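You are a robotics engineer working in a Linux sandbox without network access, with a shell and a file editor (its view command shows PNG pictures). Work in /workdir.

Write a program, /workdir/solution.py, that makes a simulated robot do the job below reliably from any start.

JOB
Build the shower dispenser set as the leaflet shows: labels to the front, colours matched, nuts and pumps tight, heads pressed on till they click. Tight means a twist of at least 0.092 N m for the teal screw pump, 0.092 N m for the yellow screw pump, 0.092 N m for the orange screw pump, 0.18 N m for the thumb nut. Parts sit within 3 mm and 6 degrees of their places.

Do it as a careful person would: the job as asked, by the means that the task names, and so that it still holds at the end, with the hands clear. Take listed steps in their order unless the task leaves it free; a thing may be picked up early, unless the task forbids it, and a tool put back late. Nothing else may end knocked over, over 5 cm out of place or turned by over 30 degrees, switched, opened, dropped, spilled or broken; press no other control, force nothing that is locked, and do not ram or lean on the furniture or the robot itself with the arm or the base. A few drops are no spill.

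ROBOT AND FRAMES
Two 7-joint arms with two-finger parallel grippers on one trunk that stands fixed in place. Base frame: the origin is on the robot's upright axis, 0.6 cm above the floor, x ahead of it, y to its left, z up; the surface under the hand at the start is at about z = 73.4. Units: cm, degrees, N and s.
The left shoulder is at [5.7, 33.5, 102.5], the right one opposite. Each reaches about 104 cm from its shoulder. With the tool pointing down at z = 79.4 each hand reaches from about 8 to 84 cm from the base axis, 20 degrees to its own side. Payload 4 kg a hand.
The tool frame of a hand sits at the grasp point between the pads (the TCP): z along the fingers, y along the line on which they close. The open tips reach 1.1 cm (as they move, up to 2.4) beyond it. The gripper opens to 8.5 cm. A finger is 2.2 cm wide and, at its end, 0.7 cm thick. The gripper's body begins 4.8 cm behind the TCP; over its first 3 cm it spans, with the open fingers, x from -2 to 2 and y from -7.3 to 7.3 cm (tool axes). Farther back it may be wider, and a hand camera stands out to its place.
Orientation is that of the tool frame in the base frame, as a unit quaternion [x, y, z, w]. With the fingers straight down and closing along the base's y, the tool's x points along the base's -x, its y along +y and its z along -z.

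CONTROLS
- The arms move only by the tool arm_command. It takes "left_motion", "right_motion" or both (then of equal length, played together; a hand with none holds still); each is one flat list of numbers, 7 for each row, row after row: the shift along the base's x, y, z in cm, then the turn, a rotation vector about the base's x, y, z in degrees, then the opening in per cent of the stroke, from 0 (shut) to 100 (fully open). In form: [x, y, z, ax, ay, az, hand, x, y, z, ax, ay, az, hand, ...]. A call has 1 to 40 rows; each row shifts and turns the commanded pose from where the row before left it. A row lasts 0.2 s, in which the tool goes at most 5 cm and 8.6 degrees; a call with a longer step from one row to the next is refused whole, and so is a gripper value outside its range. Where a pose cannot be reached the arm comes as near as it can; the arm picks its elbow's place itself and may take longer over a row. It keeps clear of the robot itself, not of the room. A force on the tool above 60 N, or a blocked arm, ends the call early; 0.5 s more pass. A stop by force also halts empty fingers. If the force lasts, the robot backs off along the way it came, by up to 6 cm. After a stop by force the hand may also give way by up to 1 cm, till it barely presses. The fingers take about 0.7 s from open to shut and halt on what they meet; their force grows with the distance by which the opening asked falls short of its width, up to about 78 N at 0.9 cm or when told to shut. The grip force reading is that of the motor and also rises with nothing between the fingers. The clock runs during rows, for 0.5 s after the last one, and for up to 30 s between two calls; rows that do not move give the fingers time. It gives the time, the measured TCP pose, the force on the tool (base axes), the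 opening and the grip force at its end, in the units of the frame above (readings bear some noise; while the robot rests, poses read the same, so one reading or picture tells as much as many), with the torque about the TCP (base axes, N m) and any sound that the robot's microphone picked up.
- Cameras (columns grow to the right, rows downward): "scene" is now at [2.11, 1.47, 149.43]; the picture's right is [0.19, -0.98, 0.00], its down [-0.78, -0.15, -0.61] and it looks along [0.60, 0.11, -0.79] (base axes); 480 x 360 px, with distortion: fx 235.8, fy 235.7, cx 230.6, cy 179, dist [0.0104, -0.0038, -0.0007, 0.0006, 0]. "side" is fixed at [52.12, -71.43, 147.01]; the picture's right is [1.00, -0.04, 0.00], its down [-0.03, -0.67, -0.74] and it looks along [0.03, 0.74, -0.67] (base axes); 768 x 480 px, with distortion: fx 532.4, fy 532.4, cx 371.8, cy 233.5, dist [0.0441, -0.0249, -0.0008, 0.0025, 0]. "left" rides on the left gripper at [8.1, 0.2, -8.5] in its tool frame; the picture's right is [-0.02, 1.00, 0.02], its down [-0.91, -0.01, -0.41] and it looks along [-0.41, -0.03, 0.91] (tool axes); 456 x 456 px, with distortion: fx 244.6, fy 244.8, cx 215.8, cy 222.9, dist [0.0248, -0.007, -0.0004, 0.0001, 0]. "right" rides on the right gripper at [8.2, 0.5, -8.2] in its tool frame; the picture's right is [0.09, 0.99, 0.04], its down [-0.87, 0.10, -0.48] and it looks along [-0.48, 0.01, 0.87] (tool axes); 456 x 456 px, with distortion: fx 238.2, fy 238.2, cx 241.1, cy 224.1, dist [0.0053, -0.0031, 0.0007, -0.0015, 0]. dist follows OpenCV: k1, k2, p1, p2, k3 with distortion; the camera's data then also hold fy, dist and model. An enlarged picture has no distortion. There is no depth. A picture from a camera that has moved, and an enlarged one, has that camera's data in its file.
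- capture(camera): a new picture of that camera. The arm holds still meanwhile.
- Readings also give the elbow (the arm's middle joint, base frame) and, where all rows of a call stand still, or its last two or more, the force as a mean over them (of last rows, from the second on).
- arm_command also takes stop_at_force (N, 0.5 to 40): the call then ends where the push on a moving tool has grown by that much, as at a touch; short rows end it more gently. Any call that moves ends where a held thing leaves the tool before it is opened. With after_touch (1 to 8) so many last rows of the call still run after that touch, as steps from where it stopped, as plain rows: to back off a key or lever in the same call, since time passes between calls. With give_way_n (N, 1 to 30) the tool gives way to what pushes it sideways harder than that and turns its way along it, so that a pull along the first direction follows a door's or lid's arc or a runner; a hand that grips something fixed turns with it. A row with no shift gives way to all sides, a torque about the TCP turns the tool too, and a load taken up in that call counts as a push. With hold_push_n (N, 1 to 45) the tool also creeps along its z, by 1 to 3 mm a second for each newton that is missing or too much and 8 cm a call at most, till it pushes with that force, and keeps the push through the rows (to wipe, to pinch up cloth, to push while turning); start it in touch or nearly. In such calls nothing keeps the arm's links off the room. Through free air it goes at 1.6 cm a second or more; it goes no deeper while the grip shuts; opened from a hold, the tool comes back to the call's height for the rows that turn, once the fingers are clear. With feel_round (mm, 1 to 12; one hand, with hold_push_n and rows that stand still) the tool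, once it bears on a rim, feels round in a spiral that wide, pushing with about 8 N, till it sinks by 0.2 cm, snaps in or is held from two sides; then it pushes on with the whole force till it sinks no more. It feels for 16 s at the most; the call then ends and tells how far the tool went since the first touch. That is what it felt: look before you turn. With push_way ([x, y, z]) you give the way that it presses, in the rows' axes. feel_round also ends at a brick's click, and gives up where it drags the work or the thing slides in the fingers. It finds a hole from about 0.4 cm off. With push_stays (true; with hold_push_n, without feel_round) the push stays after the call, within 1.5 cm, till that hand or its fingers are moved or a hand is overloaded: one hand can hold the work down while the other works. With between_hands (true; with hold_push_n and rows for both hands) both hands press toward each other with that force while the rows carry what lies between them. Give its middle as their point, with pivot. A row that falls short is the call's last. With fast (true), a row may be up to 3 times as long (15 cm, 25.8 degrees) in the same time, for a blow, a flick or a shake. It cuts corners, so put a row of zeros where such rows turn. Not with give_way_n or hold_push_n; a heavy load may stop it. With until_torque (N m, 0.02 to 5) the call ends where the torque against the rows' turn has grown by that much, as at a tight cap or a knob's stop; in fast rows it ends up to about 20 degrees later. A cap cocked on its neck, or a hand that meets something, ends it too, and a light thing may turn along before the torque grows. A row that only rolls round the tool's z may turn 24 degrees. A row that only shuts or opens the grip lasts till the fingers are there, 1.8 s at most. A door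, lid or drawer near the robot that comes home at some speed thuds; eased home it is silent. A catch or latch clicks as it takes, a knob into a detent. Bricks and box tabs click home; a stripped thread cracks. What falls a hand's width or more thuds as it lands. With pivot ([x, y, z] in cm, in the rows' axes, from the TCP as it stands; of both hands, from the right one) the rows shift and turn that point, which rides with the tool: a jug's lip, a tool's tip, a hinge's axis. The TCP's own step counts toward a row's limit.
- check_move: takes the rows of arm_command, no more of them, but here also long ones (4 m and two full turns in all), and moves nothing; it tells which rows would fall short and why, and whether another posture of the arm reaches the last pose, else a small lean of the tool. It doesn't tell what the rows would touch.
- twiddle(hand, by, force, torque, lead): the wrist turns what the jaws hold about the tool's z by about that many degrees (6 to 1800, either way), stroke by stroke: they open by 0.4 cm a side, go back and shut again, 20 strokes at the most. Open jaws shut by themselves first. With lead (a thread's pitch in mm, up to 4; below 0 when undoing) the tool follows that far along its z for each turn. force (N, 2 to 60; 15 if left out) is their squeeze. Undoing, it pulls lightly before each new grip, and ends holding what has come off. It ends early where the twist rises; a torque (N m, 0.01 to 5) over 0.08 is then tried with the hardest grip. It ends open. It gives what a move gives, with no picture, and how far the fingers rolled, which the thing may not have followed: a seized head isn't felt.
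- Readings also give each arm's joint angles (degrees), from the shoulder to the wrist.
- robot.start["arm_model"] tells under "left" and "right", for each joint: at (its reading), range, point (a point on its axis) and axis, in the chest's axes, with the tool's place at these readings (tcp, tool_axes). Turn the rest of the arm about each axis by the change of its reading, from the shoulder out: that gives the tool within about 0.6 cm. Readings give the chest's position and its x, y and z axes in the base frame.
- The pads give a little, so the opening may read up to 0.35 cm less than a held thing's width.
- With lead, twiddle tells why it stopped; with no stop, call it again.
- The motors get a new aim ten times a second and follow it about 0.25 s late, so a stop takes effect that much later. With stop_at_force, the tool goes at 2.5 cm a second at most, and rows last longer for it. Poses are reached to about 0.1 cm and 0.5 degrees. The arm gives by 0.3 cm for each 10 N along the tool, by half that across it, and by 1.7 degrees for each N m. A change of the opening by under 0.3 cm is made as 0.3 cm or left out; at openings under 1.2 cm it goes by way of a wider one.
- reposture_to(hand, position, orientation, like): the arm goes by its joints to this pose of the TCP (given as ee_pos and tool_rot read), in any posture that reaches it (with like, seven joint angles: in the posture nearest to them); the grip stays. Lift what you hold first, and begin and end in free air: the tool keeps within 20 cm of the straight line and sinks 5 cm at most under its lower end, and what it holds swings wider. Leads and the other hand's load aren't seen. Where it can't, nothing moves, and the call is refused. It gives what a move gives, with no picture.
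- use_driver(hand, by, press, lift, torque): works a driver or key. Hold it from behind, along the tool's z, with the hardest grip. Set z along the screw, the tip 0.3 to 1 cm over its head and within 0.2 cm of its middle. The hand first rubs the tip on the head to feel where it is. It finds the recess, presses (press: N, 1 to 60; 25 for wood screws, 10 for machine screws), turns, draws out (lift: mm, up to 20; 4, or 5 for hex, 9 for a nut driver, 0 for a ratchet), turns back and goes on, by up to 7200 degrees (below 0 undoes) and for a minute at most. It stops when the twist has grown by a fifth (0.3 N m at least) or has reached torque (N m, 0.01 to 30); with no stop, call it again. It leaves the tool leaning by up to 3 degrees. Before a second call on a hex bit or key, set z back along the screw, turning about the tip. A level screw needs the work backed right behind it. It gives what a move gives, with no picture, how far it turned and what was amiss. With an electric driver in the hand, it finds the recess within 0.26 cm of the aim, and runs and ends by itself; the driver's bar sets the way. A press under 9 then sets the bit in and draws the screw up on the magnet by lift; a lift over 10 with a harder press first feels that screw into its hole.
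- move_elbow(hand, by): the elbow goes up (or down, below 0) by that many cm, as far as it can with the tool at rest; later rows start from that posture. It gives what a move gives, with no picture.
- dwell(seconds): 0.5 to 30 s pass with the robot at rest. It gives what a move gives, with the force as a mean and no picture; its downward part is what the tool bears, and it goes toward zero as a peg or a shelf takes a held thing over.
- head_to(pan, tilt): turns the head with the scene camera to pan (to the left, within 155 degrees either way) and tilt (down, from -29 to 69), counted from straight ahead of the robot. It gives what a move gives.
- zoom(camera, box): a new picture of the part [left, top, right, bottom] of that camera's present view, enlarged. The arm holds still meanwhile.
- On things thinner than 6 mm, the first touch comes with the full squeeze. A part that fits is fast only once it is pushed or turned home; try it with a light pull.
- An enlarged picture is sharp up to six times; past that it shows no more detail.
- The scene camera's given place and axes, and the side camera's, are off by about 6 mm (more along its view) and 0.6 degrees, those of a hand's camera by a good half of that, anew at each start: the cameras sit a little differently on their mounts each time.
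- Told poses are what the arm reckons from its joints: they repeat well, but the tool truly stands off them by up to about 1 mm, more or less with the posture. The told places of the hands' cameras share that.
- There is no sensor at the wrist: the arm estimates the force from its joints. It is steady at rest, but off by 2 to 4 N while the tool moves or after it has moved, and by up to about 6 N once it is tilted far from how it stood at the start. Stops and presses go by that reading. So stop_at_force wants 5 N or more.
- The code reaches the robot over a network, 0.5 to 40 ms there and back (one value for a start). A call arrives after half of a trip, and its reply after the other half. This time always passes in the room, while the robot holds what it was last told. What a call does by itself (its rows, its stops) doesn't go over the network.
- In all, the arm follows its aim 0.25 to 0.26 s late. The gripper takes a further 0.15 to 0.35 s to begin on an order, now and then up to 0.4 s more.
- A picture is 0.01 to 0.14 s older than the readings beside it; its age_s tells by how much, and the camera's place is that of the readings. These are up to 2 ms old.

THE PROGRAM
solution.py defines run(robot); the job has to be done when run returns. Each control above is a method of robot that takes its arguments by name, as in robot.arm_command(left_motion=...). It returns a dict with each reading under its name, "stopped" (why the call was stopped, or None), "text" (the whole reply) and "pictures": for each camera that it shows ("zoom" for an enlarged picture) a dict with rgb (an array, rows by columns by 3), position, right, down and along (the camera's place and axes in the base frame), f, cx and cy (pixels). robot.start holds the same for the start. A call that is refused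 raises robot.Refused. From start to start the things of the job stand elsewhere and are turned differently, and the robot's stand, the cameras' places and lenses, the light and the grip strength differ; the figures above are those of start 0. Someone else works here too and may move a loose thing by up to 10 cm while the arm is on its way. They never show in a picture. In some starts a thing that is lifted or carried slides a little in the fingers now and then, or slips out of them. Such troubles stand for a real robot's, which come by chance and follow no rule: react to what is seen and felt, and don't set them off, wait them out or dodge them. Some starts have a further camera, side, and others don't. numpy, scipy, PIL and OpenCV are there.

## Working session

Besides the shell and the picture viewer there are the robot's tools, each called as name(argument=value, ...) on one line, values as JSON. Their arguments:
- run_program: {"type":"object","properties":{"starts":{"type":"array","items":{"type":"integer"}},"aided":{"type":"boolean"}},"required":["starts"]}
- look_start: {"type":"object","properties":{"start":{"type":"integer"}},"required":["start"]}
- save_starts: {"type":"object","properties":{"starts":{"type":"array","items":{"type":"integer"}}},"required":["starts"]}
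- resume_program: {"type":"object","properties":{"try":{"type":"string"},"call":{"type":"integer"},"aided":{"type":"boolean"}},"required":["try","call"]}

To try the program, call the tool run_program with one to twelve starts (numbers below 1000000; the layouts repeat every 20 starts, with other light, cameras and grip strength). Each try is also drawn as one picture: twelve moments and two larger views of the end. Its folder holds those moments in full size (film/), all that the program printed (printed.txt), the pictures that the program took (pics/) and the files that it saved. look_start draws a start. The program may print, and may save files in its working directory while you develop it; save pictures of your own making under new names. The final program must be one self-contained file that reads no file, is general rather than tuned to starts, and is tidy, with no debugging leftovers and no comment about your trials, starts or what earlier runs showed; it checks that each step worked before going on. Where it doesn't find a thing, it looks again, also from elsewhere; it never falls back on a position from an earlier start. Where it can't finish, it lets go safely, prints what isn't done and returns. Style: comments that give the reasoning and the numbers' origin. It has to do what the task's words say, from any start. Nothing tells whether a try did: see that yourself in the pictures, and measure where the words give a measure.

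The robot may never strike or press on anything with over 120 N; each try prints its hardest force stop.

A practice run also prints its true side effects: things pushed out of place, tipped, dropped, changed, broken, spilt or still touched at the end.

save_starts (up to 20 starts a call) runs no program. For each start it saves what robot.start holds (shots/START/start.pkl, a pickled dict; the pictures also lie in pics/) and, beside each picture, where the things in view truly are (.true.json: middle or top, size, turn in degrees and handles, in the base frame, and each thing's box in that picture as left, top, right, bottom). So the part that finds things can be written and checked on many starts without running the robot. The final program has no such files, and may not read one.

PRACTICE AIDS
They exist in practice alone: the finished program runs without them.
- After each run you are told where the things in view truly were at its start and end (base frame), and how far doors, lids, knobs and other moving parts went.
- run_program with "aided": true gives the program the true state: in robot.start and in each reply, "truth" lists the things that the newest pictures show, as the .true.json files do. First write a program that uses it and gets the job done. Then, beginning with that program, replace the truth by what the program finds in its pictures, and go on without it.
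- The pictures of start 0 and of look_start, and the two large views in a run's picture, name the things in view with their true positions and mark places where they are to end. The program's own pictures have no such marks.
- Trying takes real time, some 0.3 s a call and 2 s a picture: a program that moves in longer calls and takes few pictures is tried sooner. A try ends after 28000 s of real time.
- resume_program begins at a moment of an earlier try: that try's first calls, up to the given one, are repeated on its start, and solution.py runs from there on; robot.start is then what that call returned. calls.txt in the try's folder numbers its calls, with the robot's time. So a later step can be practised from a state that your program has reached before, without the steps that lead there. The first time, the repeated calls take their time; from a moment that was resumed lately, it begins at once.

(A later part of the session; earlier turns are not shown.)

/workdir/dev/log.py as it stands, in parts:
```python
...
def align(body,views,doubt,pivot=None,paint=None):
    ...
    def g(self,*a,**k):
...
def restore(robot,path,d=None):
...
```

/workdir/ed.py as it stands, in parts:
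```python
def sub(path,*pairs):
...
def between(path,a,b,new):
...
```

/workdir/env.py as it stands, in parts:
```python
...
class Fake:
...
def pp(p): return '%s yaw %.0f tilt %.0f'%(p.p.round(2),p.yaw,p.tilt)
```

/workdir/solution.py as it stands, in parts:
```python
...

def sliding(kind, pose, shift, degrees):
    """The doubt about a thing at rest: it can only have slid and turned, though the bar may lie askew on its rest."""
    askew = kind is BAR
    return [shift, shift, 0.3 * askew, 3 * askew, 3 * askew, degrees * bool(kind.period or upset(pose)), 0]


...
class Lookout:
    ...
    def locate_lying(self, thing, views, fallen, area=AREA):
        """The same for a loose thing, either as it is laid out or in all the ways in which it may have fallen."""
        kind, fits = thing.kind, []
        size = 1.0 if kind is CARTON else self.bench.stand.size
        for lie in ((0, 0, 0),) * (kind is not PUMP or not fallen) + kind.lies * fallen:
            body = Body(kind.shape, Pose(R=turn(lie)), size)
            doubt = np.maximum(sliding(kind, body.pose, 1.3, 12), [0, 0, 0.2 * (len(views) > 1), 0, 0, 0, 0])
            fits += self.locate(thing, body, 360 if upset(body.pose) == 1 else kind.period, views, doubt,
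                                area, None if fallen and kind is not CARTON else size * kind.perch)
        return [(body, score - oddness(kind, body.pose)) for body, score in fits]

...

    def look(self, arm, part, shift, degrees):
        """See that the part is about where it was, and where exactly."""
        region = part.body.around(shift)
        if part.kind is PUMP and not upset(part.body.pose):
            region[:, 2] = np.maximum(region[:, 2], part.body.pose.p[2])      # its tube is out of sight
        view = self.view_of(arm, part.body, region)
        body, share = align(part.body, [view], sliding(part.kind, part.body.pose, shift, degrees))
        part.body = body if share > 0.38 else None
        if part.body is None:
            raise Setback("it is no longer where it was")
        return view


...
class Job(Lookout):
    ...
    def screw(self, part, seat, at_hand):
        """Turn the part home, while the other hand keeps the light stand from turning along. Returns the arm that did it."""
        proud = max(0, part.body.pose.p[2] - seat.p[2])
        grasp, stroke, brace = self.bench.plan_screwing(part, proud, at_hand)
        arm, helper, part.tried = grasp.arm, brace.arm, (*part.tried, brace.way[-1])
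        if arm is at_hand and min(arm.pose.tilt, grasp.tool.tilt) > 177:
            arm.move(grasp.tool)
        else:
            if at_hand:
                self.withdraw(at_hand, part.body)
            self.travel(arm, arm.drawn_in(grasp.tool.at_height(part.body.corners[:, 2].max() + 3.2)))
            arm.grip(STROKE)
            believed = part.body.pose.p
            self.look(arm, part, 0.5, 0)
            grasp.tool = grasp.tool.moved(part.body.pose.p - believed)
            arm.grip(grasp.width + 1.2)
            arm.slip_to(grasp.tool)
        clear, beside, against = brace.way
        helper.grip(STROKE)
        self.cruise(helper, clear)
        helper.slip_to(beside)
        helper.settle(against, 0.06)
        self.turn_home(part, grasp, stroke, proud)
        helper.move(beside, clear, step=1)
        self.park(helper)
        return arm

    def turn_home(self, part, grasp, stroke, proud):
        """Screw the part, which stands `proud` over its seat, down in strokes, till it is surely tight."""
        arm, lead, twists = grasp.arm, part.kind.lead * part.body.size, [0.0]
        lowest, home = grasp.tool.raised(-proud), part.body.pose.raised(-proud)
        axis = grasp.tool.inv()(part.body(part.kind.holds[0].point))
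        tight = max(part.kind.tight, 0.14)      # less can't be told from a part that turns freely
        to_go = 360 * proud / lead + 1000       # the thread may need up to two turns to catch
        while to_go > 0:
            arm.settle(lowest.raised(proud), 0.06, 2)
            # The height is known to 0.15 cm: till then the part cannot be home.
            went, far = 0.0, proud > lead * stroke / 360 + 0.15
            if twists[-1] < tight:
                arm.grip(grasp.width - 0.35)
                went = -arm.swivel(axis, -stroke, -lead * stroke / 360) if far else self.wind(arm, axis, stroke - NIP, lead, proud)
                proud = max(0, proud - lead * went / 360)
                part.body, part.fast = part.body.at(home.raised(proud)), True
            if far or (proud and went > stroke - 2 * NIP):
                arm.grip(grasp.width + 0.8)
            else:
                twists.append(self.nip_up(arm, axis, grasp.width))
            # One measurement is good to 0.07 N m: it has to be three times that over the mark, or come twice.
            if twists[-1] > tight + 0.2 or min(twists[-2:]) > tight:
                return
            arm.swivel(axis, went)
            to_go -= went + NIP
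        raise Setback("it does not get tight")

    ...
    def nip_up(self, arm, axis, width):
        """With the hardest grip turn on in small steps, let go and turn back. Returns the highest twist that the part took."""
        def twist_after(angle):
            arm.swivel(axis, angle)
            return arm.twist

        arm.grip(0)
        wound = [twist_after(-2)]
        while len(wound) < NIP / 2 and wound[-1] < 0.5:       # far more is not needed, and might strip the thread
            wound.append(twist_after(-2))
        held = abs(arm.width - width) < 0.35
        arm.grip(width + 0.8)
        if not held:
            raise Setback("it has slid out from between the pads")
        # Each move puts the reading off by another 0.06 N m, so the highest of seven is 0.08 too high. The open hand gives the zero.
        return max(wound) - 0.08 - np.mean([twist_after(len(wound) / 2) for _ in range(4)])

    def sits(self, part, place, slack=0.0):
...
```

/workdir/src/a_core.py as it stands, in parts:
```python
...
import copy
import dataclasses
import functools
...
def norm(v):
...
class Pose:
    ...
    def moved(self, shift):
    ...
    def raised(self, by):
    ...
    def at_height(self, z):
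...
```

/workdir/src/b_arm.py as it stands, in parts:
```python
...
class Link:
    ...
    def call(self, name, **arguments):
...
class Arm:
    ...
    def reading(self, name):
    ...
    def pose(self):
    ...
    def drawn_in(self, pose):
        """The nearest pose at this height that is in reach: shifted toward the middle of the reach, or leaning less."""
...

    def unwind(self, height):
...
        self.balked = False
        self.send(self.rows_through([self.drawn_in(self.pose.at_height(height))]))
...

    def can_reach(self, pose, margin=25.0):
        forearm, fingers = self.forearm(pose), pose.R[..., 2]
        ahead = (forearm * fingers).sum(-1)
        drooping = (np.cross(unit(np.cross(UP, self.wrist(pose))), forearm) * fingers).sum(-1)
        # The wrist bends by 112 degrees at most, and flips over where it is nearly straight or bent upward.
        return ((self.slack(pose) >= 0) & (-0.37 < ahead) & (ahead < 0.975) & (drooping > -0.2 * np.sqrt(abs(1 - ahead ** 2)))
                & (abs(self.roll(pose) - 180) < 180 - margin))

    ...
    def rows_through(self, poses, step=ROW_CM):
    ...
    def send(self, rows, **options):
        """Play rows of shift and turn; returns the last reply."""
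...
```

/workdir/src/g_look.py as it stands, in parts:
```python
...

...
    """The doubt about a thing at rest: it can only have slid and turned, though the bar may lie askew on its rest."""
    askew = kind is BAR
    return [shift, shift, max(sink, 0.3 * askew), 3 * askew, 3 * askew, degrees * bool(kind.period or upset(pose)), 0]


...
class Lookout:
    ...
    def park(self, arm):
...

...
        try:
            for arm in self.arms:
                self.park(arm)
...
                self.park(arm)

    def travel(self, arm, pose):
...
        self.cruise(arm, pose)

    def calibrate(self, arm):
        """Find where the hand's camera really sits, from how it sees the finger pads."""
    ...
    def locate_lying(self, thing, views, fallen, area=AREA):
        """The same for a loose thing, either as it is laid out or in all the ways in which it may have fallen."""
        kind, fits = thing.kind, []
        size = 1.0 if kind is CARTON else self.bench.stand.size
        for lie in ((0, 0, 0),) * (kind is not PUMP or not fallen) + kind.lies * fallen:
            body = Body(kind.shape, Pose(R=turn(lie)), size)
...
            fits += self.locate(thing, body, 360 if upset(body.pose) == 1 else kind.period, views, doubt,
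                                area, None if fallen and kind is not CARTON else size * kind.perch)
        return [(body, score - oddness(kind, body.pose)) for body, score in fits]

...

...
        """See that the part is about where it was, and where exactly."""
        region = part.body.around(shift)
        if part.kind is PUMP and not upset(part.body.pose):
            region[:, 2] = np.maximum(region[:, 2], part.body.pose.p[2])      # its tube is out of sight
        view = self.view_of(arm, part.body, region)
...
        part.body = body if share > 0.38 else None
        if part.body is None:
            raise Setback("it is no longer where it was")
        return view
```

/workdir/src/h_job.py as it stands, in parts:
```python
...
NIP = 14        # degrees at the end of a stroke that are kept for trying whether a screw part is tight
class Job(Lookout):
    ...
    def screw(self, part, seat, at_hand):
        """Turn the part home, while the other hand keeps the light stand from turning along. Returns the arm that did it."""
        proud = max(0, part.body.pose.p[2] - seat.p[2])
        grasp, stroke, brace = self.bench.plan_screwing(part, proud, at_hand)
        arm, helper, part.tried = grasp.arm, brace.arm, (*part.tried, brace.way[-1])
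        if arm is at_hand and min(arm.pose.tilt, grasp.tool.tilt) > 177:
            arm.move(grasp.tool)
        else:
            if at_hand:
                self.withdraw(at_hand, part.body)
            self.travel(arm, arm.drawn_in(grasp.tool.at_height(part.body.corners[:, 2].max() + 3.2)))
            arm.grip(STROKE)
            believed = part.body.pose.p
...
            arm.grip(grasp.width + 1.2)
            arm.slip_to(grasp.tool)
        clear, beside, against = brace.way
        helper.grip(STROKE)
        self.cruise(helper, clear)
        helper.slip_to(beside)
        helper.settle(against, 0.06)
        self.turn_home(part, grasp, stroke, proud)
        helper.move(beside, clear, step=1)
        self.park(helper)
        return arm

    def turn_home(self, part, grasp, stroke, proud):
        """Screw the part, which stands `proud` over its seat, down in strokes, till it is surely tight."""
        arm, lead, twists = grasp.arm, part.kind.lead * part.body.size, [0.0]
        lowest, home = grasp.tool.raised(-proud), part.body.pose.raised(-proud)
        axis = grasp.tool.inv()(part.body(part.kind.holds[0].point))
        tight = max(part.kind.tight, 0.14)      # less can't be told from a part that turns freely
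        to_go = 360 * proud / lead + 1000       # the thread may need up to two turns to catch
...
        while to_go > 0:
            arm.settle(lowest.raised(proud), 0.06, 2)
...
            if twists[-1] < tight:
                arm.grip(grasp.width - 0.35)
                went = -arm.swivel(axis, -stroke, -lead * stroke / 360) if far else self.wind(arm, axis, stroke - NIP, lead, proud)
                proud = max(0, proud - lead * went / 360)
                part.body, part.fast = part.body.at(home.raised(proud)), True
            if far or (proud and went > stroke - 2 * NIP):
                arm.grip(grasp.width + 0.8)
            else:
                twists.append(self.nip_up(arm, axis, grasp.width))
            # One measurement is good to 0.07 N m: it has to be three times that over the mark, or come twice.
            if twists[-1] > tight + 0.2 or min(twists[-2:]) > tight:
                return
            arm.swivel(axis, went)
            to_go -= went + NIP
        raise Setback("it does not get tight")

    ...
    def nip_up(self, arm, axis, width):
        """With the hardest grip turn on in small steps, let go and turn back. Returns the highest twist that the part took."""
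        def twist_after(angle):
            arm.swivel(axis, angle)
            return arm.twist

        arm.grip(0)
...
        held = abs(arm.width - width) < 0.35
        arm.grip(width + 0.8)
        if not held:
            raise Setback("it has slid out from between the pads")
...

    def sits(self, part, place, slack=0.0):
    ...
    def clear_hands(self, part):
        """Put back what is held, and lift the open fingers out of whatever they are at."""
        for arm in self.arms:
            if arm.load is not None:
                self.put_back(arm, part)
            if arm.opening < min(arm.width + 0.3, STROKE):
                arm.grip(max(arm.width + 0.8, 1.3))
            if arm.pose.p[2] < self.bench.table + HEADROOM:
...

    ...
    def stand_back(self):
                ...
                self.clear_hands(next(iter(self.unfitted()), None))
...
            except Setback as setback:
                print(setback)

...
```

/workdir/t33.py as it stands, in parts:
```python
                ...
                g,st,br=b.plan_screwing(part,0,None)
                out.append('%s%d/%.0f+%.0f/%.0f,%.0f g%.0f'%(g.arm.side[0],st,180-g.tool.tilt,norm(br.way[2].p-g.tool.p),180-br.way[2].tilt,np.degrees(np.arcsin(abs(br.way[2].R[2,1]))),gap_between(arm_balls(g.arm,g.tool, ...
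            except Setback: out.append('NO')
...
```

```bash
cd /workdir && cat > sc.py <<'E'
import sys,re,glob
for f in sorted(glob.glob(f'runs/{sys.argv[1]}*/log.txt')):
    print(f); t=open(f).read()
    for m in re.finditer(r'^screw (.*?)\n(.*?)refit_stand q=\S+ d (\[.*?\])',t,re.S|re.M):
        es=[float(x) for x in re.findall(r' e(\d\.\d+)',m[2])]; tot=re.findall(r'total (\d+)',m[2])
        d=m[3].strip('[]').split()
        print('  ',m[1].replace('proud ','p').replace('brace','b'),'tot',tot[-1:] and tot[-1],'emax',max(es,default=0),'nips',' '.join(re.findall(r'NIP (\S+)',m[2])),'| stand',d[0],d[1],d[5])
E
python sc.py 032
```

```text
runs/032_start137/log.txt
   left 100 lean 17 p0.74 b 24/33,30 tot 2629 emax 0.09 nips -0.05 0.40 | stand 0.03 0.18 -0.49
   right 260 lean 0 p0.77 b 24/45,45 tot 2638 emax 0.08 nips 0.01 0.34 0.38 | stand 0.05 -0.17 -1.1
   left 140 lean 4 p0.83 b 19/33,30 tot 1005 emax 0.07 nips 0.02 0.63 | stand -0.02 -0.12 -1.63
   left 210 lean 0 p0.83 b 13/33,30 tot 1019 emax 0.37 nips 0.92 | stand -0.03 -0.82 -4.92
   right 120 lean 0 p0.83 b 19/45,45 tot 1024 emax 0.07 nips -0.01 0.09 1.00 | stand 0.15 0.18 -2.78
runs/032_start140/log.txt
   right 260 lean 0 p0.59 b 22/30,30 tot 2182 emax 0.09 nips -0.03 0.17 0.20 0.20 | stand 0.03 -0.07 -0.54
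   left 130 lean 4 p0.60 b 22/45,0 tot 2196 emax 0.08 nips -0.04 0.30 0.32 | stand -0.07 0.04 -0.24
   right 260 lean 0 p1.26 b 18/47,45 tot [] emax 0 nips  | stand 0.21 0.35 0.28
   right 70 lean 0 p0.76 b 18/47,45 tot 1024 emax 0.07 nips 0.06 0.05 0.54 | stand -0.05 0.01 -1.99
   left 250 lean 0 p0.82 b 12/45,0 tot 1021 emax 0.09 nips 0.63 | stand -0.22 -0.45 -2.75
   left 260 lean 0 p0.83 b 17/61,-12 tot 1035 emax 0.06 nips -0.14 0.87 | stand -0.1 -0.16 -1.48
runs/032_start156/log.txt
   right 260 lean 0 p0.61 b 22/30,30 tot 2083 emax 0.1 nips 0.34 0.24 | stand -0.06 -0.14 -0.58
   left 220 lean 0 p0.53 b 22/21,15 tot 2077 emax 0.06 nips 0.23 0.24 | stand -0.08 -0. -0.36
   right 260 lean 0 p0.82 b 18/33,30 tot 1029 emax 0.05 nips 0.76 | stand -0.01 -0.07 -0.88
   left 240 lean 0 p0.81 b 12/45,0 tot 1041 emax 0.1 nips 0.57 | stand -0.22 -0.35 -3.08
   right 260 lean 0 p0.81 b 17/32,-12 tot 1036 emax 0.05 nips -0.05 0.81 | stand -0.08 -0.06 -1.37
runs/032_start164/log.txt
   left 110 lean 4 p0.57 b 24/30,30 tot 1867 emax 0.1 nips 0.52 | stand -0.06 0.07 0.17
   left 260 lean 0 p0.56 b 23/24,-24 tot 1860 emax 0.05 nips 0.42 | stand 0.02 -0.03 -0.01
   left 220 lean 0 p0.79 b 19/30,30 tot 947 emax 0.09 nips 0.89 | stand -0.05 -0.09 -0.01
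   right 100 lean 0 p0.77 b 12/28,-24 tot 953 emax 0.06 nips 0.69 | stand -0. -0.03 -0.26
   left 260 lean 0 p0.78 b 18/24,-24 tot 940 emax 0.07 nips 0.04 1.09 | stand -0.09 -0.01 0.19
runs/032_start167/log.txt
   left 260 lean 0 p0.57 b 21/28,-24 tot 2110 emax 0.08 nips 0.35 0.39 | stand -0.07 0.03 -0.27
   right 60 lean 23 p0.56 b 22/0,0 tot 2076 emax 0.1 nips 0.00 0.10 0.16 0.37 0.35 | stand 0.15 0.18 -0.65
   left 260 lean 0 p0.87 b 17/38,-24 tot 1267 emax 0.14 nips 0.56 | stand 0.12 0.16 -0.93
   left 130 lean 0 p0.97 b 11/38,-24 tot 1261 emax 0.11 nips 0.55 | stand 0.37 0.22 -2.65
   right 40 lean 23 p0.98 b 17/0,0 tot 1269 emax 0.15 nips 0.06 0.47 | stand -0.02 0.06 -1.42
runs/032_start178/log.txt
   left 140 lean 23 p0.74 b 24/38,-24 tot 2575 emax 0.37 nips 0.14 -0.05 0.49 | stand -0.35 0.09 -0.88
   left 260 lean 0 p0.72 b 24/52,30 tot 2581 emax 0.12 nips 0.30 0.34 | stand -0.1 0.03 -0.39
```

```bash
cd /workdir && python - <<'E'
from ed import *
between('src/b_arm.py','    def unwind(','    def can_reach(','''    def unwind(self, height):
        """Rise to this height, and take the plain posture over the arm's resting place, if the robot finds a way there."""
        self.balked = False
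        self.send(self.rows_through([self.drawn_in(self.pose.at_height(height))]))
        with contextlib.suppress(Setback):
            self.link.call("reposture_to", hand=self.side, position=self.rest.at_height(height).p.tolist(),
                           orientation=Rotation.from_matrix(self.rest.R).as_quat().tolist(), like=[-35, 20, 0, 80, 0, 80, 35])

''')
sub('src/a_core.py','import copy\n','import contextlib\nimport copy\n')
sub('src/g_look.py','''    def travel(self, arm, pose):
        for other in self.arms:
            if other is not arm:
                self.park(other)
''','''    def park_both(self):
        try:
            for arm in self.arms:
                self.park(arm)
        except Setback:     # the second may be in the way of the first
            for arm in reversed(self.arms):
                self.park(arm)

    def travel(self, arm, pose):
        self.park(self.bench.other(arm))
''','''        for arm in self.arms:
            self.park(arm)
        self.link.call("head_to"''','''        self.park_both()
        self.link.call("head_to"''',
'def look(self, arm, part, shift, degrees):','def look(self, arm, part, shift, degrees, sink=0.0):',
'''        body, share = align(part.body, [view], sliding(part.kind, part.body.pose, shift, degrees))''',
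'''        body, share = align(part.body, [view], sliding(part.kind, part.body.pose, shift, degrees, sink))''',
'def sliding(kind, pose, shift, degrees):','def sliding(kind, pose, shift, degrees, sink=0.0):',
'[shift, shift, 0.3 * askew,','[shift, shift, max(sink, 0.3 * askew),',
'doubt = np.maximum(sliding(kind, body.pose, 1.3, 12), [0, 0, 0.2 * (len(views) > 1), 0, 0, 0, 0])','doubt = sliding(kind, body.pose, 1.3, 12, 0.2 * (len(views) > 1))')
sub('src/h_job.py','''                for arm in self.arms:
                    self.park(arm)
                return
''','''                return self.park_both()
''','''            self.look(arm, part, 0.5, 0)
            grasp.tool = grasp.tool.moved(part.body.pose.p - believed)
''','''            self.look(arm, part, 0.4, 0, max(0, proud - part.kind.drop))      # it may have sunk when it was let go
            grasp.tool, proud = grasp.tool.moved(part.body.pose.p - believed), max(0, part.body.pose.p[2] - seat.p[2])
''','''        while to_go > 0:
''','''        doubt = 0.15 + max(0, proud - part.kind.drop)       # about its height: within that it may be home at any moment
        while to_go > 0:
''','''            # The height is known to 0.15 cm: till then the part cannot be home.
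            went, far = 0.0, proud > lead * stroke / 360 + 0.15
''','''            went, far = 0.0, proud > lead * stroke / 360 + doubt
''','''        wound = [twist_after(-2)]
        while len(wound) < NIP / 2 and wound[-1] < 0.5:       # far more is not needed, and might strip the thread
            wound.append(twist_after(-2))
''','''        wound, went = [arm.twist], 0
        # A tight part takes 0.2 N m more for each degree. Far more than is asked might strip the thread.
        while went < NIP and wound[-1] < 0.5:
            step = 2 if wound[-1] < 0.25 else 1
            wound.append(twist_after(-step))
            went += step
''','''        # Each move puts the reading off by another 0.06 N m, so the highest of seven is 0.08 too high. The open hand gives the zero.
        return max(wound) - 0.08 - np.mean([twist_after(len(wound) / 2) for _ in range(4)])
''','''        # Each move puts the reading off anew, by 0.06 N m: the highest of n is 0.04 ln n too high. The open hand gives the zero.
        return max(wound) - 0.04 * np.log(len(wound)) - np.mean([twist_after(went / 4 + wag) for wag in (1, -1, 1, -1)])
''')
sub('t33.py','norm(br.tool.p-g.tool.p),180-br.tool.tilt,np.degrees(np.arcsin(abs(br.tool.R[2,1])))','norm(br.way[2].p-g.tool.p),180-br.way[2].tilt,np.degrees(np.arcsin(abs(br.way[2].R[2,1])))','br.tool.raised(6)','br.way[0].raised(4)')
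E
python - <<'E'
from env import *
for r in ('032_start164','032_start156'):
    job=restore(Fake(),f'runs/{r}/state_orange_head.pkl')
    for a in job.arms: print(a.side,pp(a.pose),a.reading('joint angles'))
    job=restore(Fake(),f'runs/{r}/state_lock_bar.pkl')
    for a in job.arms: print(a.side,pp(a.pose),a.reading('joint angles'))
E
grep -h UNWIND runs/032*/log.txt | head -5; grep -c UNWIND runs/032*/log.txt
```

```text
left [56.59 10.04 94.55] yaw -40 tilt 180 [19.8 38.3 -8.3 70.8  5.4 71.3 11.9]
right [ 44.   -62.02 104.04] yaw -0 tilt 180 [-32.5  23.5   7.6  77.8  -2.8  78.6  39.6]
left [60.84  6.83 94.57] yaw -80 tilt 180 [ 15.5  47.9 -24.   55.3  17.8  80.1  44.6]
right [ 44.   -61.91 103.99] yaw -0 tilt 180 [-43.9  24.2 -10.1  77.1   4.2  79.   33.7]
left [ 44.05  62.04 103.92] yaw 0 tilt 180 [-30.9  23.7  10.4  77.8  -4.4  78.8  41. ]
right [54.93  3.93 94.84] yaw 160 tilt 179 [ 31.2  46.8 -14.1  54.7  10.7  79.1 116.9]
left [54.1   7.07 94.82] yaw 80 tilt 180 [  23.8   36.9   -8.3   73.     5.6   70.5 -111.9]
right [ 44.12 -61.97 104.03] yaw -0 tilt 180 [-37.6  23.9   0.   77.   -0.3  79.2  37.5]
UNWIND left [-23.8  56.6 -78.9  76.3  54.8  88.8 111.4] [16.2 11.5  6.3 80.2 -1.4 88.4 -9.7]
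UNWIND left [-35.8  34.7 -71.3 107.6  37.   65.2  90.5] [ 14.4  11.4   4.   82.9  -1.   85.6 -10.5]
UNWIND right [ 25.9  51.8 -49.9 107.1 106.1  63.4  56.9] [ 14.2  11.4   3.6  82.9  -0.7  85.7 -10.4]
UNWIND right [ 10.1  45.9 -64.2  82.4  41.8  77.2  97.3] [ 15.3  11.5   5.   80.5  -0.8  88.1 -10.5]
UNWIND left [-51.1  50.4 -58.  100.8  28.9  23.9  30.7] [ 15.5  11.5   5.2  82.1  -1.2  86.5 -10.2]
runs/032_start137/log.txt:1
runs/032_start140/log.txt:2
runs/032_start156/log.txt:1
runs/032_start164/log.txt:0
runs/032_start167/log.txt:1
runs/032_start178/log.txt:0
```

```bash
cd /workdir && ./mk x4 && echo built
```

```text
built
```

run_program(starts=[178,165,172,161])

```text
start 178: the program ran to its end; ended at 3408 s after 2106 calls; force stops 0; side effects: none; picture: runs/033_start178/film.png
truly, at the start (base frame, cm): dispenser stand middle [60.8, 22.6, 79.9], turned -7.0 degrees; shampoo refill flask middle [59.4, 35.2, 79.6], turned 50.0 degrees; conditioner refill flask middle [72.4, 36.6, 79.6], turned -10.0 degrees; shower gel refill flask middle [38.0, 28.6, 79.6], turned 89.0 degrees; lock bar middle [47.1, 46.0, 75.6], turned 79.0 degrees; drip dish middle [42.2, 13.7, 74.6], turned 90.0 degrees; bamboo drip grid middle [66.5, 8.1, 74.6], turned -156.0 degrees; thumb nut middle [47.2, -2.9, 74.5], turned 56.0 degrees; thumb nut middle [41.3, -11.9, 74.5], turned -112.0 degrees; teal screw pump middle [69.9, -8.1, 81.5], turned -46.0 degrees; yellow screw pump middle [70.7, -21.1, 81.5], turned -87.0 degrees; orange screw pump middle [70.3, -14.6, 81.5], turned 17.0 degrees; teal pump head middle [48.5, -20.9, 74.9], turned -78.0 degrees; yellow pump head middle [60.8, -16.3, 74.9], turned 110.0 degrees; orange pump head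 middle [56.8, -3.4, 74.9], turned 157.0 degrees; lock bar rest middle [47.0, 45.7, 74.6], turned -107.0 degrees
truly, at the end (base frame, cm): dispenser stand middle [60.5, 22.7, 79.9], turned -9.0 degrees; shampoo refill flask middle [54.5, 26.6, 80.6], turned -10.0 degrees; conditioner refill flask middle [61.0, 25.7, 80.6], turned -10.0 degrees; shower gel refill flask middle [67.4, 24.6, 80.6], turned -10.0 degrees; lock bar middle [60.9, 25.6, 84.6], turned -9.0 degrees; drip dish middle [60.0, 19.6, 75.6], turned 171.0 degrees; bamboo drip grid middle [60.1, 19.7, 76.0], turned 171.0 degrees; thumb nut middle [72.4, 23.8, 85.5], turned 41.0 degrees; thumb nut middle [49.6, 27.5, 85.5], turned 10.0 degrees; teal screw pump middle [54.5, 26.6, 82.2], turned 96.0 degrees; yellow screw pump middle [61.0, 25.7, 82.2], turned 173.0 degrees; orange screw pump middle [67.4, 24.6, 82.2], turned 83.0 degrees; teal pump head middle [54.4, 25.5, 88.4], turned -9.0 degrees; yellow pump head middle [60.8, 24.5, 88.4], turned -9.0 degrees; orange pump head middle [67.2, 23.4, 88.4], turned -9.0 degrees; lock bar rest middle [47.1, 45.7, 74.6], turned -107.0 degrees
END bad [] ['first thumb nut: it is no longer where it was', 'second thumb nut: the fingers did not close on it squarely', 'yellow head: it is no longer where it was'] 4165s

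start 165: the program ran to its end; ended at 3307 s after 1710 calls; force stops 0; side effects: none; picture: runs/033_start165/film.png
truly, at the start (base frame, cm): dispenser stand middle [59.3, 7.0, 79.9], turned 123.0 degrees; shampoo refill flask middle [69.8, 35.5, 79.6], turned 84.0 degrees; conditioner refill flask middle [84.6, 36.5, 79.6], turned -123.0 degrees; shower gel refill flask middle [49.4, 30.1, 79.6], turned -162.0 degrees; lock bar middle [58.2, 35.7, 75.9], turned 112.0 degrees; drip dish middle [40.9, 17.8, 75.0], turned -93.0 degrees; bamboo drip grid middle [40.4, -9.6, 75.0], turned -94.0 degrees; thumb nut middle [44.8, -14.8, 74.9], turned 62.0 degrees; thumb nut middle [43.8, -29.3, 74.9], turned 170.0 degrees; teal screw pump middle [70.6, -21.7, 81.4], turned 8.0 degrees; yellow screw pump middle [67.7, -27.0, 81.4], turned 61.0 degrees; orange screw pump middle [64.7, -32.3, 81.4], turned 71.0 degrees; teal pump head middle [51.4, -27.6, 75.2], turned -105.0 degrees; yellow pump head middle [51.0, -18.8, 75.2], turned -68.0 degrees; orange pump head middle [50.4, -23.3, 75.2], turned -56.0 degrees; pump rack middle [67.7, -27.0, 79.1], turned -119.0 degrees
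truly, at the end (base frame, cm): dispenser stand middle [59.3, 7.1, 79.9], turned 123.0 degrees; shampoo refill flask middle [60.4, 0.5, 80.5], turned 122.0 degrees; conditioner refill flask middle [57.0, 5.6, 80.5], turned 122.0 degrees; shower gel refill flask middle [53.7, 10.7, 80.5], turned 122.0 degrees; lock bar middle [57.1, 5.5, 84.3], turned 123.0 degrees; drip dish middle [61.8, 8.7, 75.9], turned -57.0 degrees; bamboo drip grid middle [61.7, 8.7, 76.3], turned -57.0 degrees; thumb nut middle [62.9, -3.5, 85.1], turned 137.0 degrees; thumb nut middle [51.1, 14.6, 85.1], turned 97.0 degrees; teal screw pump middle [60.4, 0.5, 82.0], turned 57.0 degrees; yellow screw pump middle [57.0, 5.6, 82.0], turned 140.0 degrees; orange screw pump middle [53.7, 10.7, 82.0], turned -164.0 degrees; teal pump head middle [61.3, 1.1, 87.9], turned 123.0 degrees; yellow pump head middle [57.9, 6.2, 87.9], turned 123.0 degrees; orange pump head middle [54.6, 11.3, 87.8], turned 123.0 degrees; lock bar rest middle [58.5, 35.9, 75.0], turned -82.0 degrees
END bad [] ['drip dish: a finger met something on the way down', 'orange pump: the left arm fell short of its aim', 'yellow head: the fingers did not close on it squarely', 'yellow head: it is no longer where it was', 'yellow head: it is no longer where it was'] 3834s

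start 172: the program ran to its end; ended at 4536 s after 2189 calls; force stops 0; side effects: none; picture: runs/033_start172/film.png
truly, at the start (base frame, cm): dispenser stand middle [61.6, 7.6, 80.1], turned -93.0 degrees; shampoo refill flask middle [56.3, 48.4, 79.8], turned 157.0 degrees; conditioner refill flask middle [67.7, 29.6, 79.8], turned 5.0 degrees; shower gel refill flask middle [41.3, 20.1, 79.8], turned -172.0 degrees; lock bar middle [48.2, 39.5, 76.2], turned 108.0 degrees; drip dish middle [43.8, 5.6, 75.2], turned -123.0 degrees; bamboo drip grid middle [38.3, -17.5, 75.2], turned 97.0 degrees; thumb nut middle [45.0, -13.4, 75.1], turned -105.0 degrees; thumb nut middle [56.1, -20.7, 75.1], turned 162.0 degrees; teal screw pump middle [68.3, -20.0, 81.6], turned 52.0 degrees; yellow screw pump middle [69.6, -14.2, 81.6], turned -88.0 degrees; orange screw pump middle [67.0, -25.9, 81.6], turned 90.0 degrees; teal pump head middle [44.0, -9.1, 75.5], turned -61.0 degrees; yellow pump head middle [54.6, -25.3, 75.5], turned -93.0 degrees; orange pump head middle [45.6, -23.8, 75.5], turned 142.0 degrees; pump rack middle [68.3, -20.0, 79.3], turned -103.0 degrees
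truly, at the end (base frame, cm): dispenser stand middle [61.8, 7.6, 80.1], turned -96.0 degrees; shampoo refill flask middle [65.1, 13.2, 80.7], turned -97.0 degrees; conditioner refill flask middle [50.0, -0.9, 76.7], turned -139.0 degrees; shower gel refill flask middle [63.9, 1.4, 80.7], turned -97.0 degrees; lock bar middle [64.5, 7.3, 84.4], turned -96.0 degrees; drip dish middle [59.0, 7.9, 76.2], turned 84.0 degrees; bamboo drip grid middle [59.0, 7.9, 76.5], turned 84.0 degrees; thumb nut middle [63.5, -3.3, 85.2], turned -120.0 degrees; thumb nut middle [65.6, 17.9, 85.2], turned 1.0 degrees; teal screw pump middle [65.1, 13.2, 82.2], turned 9.0 degrees; yellow screw pump middle [69.6, -14.2, 81.6], turned -88.0 degrees; orange screw pump middle [63.9, 1.4, 82.2], turned -75.0 degrees; teal pump head middle [64.0, 13.3, 87.9], turned -96.0 degrees; yellow pump head middle [54.6, -25.3, 75.5], turned -93.0 degrees; orange pump head middle [62.9, 1.5, 88.0], turned -96.0 degrees; lock bar rest middle [48.6, 39.6, 75.3], turned -86.0 degrees
END bad ['yellow flask'] ['yellow flask: it is no longer where it was', 'yellow flask: it is nowhere to be seen', 'yellow flask: it is nowhere to be seen', 'yellow flask: it is nowhere to be seen', 'yellow flask: it is nowhere to be seen', 'yellow flask: it is nowhere to be seen', 'yellow flask: it is nowhere to be seen', 'teal pump: it is no longer where it was', 'orange head: it is no longer where it was'] 4896s

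start 161: the program ran to its end; ended at 5365 s after 2436 calls; force stops 1, the hardest at 60 N; side effects: disp yellow flask on the floor; picture: runs/033_start161/film.png
truly, at the start (base frame, cm): dispenser stand middle [49.0, 5.3, 79.3], turned 8.0 degrees; shampoo refill flask middle [30.9, 37.6, 78.9], turned -152.0 degrees; conditioner refill flask middle [28.2, 5.9, 78.9], turned 53.0 degrees; shower gel refill flask middle [70.7, 42.3, 78.9], turned 24.0 degrees; lock bar middle [40.4, 41.0, 74.3], turned -59.0 degrees; drip dish middle [41.2, 20.6, 73.9], turned -179.0 degrees; bamboo drip grid middle [31.0, -12.9, 73.9], turned 88.0 degrees; thumb nut middle [45.8, -15.7, 73.8], turned -103.0 degrees; thumb nut middle [38.3, -24.3, 73.8], turned 107.0 degrees; teal screw pump middle [59.2, -28.8, 80.9], turned -79.0 degrees; yellow screw pump middle [56.8, -22.8, 80.9], turned -179.0 degrees; orange screw pump middle [54.4, -16.7, 80.9], turned -104.0 degrees; teal pump head middle [48.0, -24.6, 74.2], turned -125.0 degrees; yellow pump head middle [39.7, -6.9, 74.2], turned -70.0 degrees; orange pump head middle [37.0, -15.9, 74.2], turned 52.0 degrees; pump rack middle [56.8, -22.8, 78.4], turned -68.0 degrees
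truly, at the end (base frame, cm): dispenser stand middle [49.0, 5.3, 79.3], turned 8.0 degrees; shampoo refill flask middle [42.1, 7.4, 79.9], turned 7.0 degrees; conditioner refill flask middle [36.6, -7.6, 1.6], turned 93.0 degrees; shower gel refill flask middle [55.0, 9.1, 79.9], turned 8.0 degrees; lock bar middle [48.6, 8.2, 84.0], turned 8.0 degrees; drip dish middle [48.8, -4.6, 73.9], turned -180.0 degrees; bamboo drip grid middle [30.2, -22.3, 73.9], turned 89.0 degrees; thumb nut middle [60.1, 9.8, 84.8], turned -45.0 degrees; thumb nut middle [37.0, 6.7, 84.8], turned 28.0 degrees; teal screw pump middle [42.1, 7.4, 81.5], turned -179.0 degrees; yellow screw pump middle [56.8, -22.8, 80.9], turned -179.0 degrees; orange screw pump middle [55.0, 9.1, 81.5], turned 121.0 degrees; teal pump head middle [42.2, 6.2, 87.8], turned 8.0 degrees; yellow pump head middle [38.8, -12.6, 74.2], turned -84.0 degrees; orange pump head middle [55.2, 7.9, 87.8], turned 8.0 degrees; lock bar rest middle [40.9, 40.9, 73.9], turned -95.0 degrees
END bad ['drip dish', 'yellow flask'] ['drip dish: a finger met something on the way down', 'drip dish: a finger met something on the way down', 'drip dish: a finger met something on the way down', 'drip dish: a finger met something on the way down', 'drip dish: it is no longer where it was', 'drip dish: a finger met something on the way down', 'drip dish: it is no longer where it was', 'yellow flask: it is nowhere to be seen', 'yellow flask: it is nowhere to be seen', 'yellow flask: it is nowhere to be seen', 'yellow flask: it is nowhere to be seen', 'yellow flask: it is nowhere to be seen', 'yellow flask: it is nowhere to be seen', 'yellow flask: it is nowhere to be seen', 'orange head: the fingers did not close on it squarely'] 5259s
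```

```bash
cd /workdir && ls && wc -l src/*.py && ls -d */ && ls runs 2>/dev/null | tail -5; cat lg sb lg2 mk
```

```text
cols.pkl
dev
ed.py
env.py
fits.py
lg
lg2
lowers.py
mk
mont.py
pics
runs
sb
sc.py
shots
solution.py
src
start0
t10.py
t11.py
t12.py
t13.py
t14.py
t15.py
t16.py
t17.py
t18.py
t19.py
t2.py
t20.py
t21.py
t22.py
t23.py
t24.py
t25.py
t26.py
t27.py
t28.py
t29.py
t3.py
t30.py
t31.py
t32.py
t33.py
t34.py
t35.py
t36.py
t4.py
t5.py
t6.py
t7.py
t8.py
t9.py
tt.py
   136 src/a_core.py
   302 src/b_arm.py
   358 src/c_edges.py
   234 src/d_shapes.py
   115 src/e_find.py
   394 src/f_plan.py
   376 src/g_look.py
   410 src/h_job.py
  2325 total
dev/
pics/
runs/
shots/
src/
start0/
032_start178
033_start161
033_start165
033_start172
033_start178
#!/bin/sh
# lg run tail-lines
grep -v "^  File\|^    \S\|^Traceback" runs/$1/log.txt | sed 's/^SETBACK.*/SETBACK/; s/ size [0-9.]* / /; s/  */ /g' | tail -${2:-40} | cut -c1-${3:-330}
#!/bin/sh
# sb run [before] [n]
grep -v "fit[0-9]* <gen\|fit[0-9]* see_stand\|fit[0-9]* refit" runs/$1/log.txt | grep -B${2:-6} -m${3:-3} "SETBACK" | sed 's/File "[^"]*",//g; s/ size [0-9.]* / /; s/  */ /g; s/\^//g; s/~//g; s/arm_command //; s/stop_at_force/saf/' | cut -c1-${4:-300}
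#!/bin/sh
# lg2 run from-pattern to-pattern
sed -n "/$2/,/$3/p" runs/$1/log.txt | grep -v "^  File\|^    \S\|^Traceback\|^SETBACK\|refit_stand\|see_stand\| check q" | sed 's/ size [0-9.]* / /; s/  */ /g; s/; the commanded pose is now the measured one//; s/arm_command //' | cut -c1-${4:-230}
#!/bin/sh
cd /workdir; if [ -z "$1" ]; then cat src/*.py > solution.py; else cat src/*.py dev/common.py dev/aid.py dev/log.py dev/$1.py > solution.py; fi; python -c "import solution"
```

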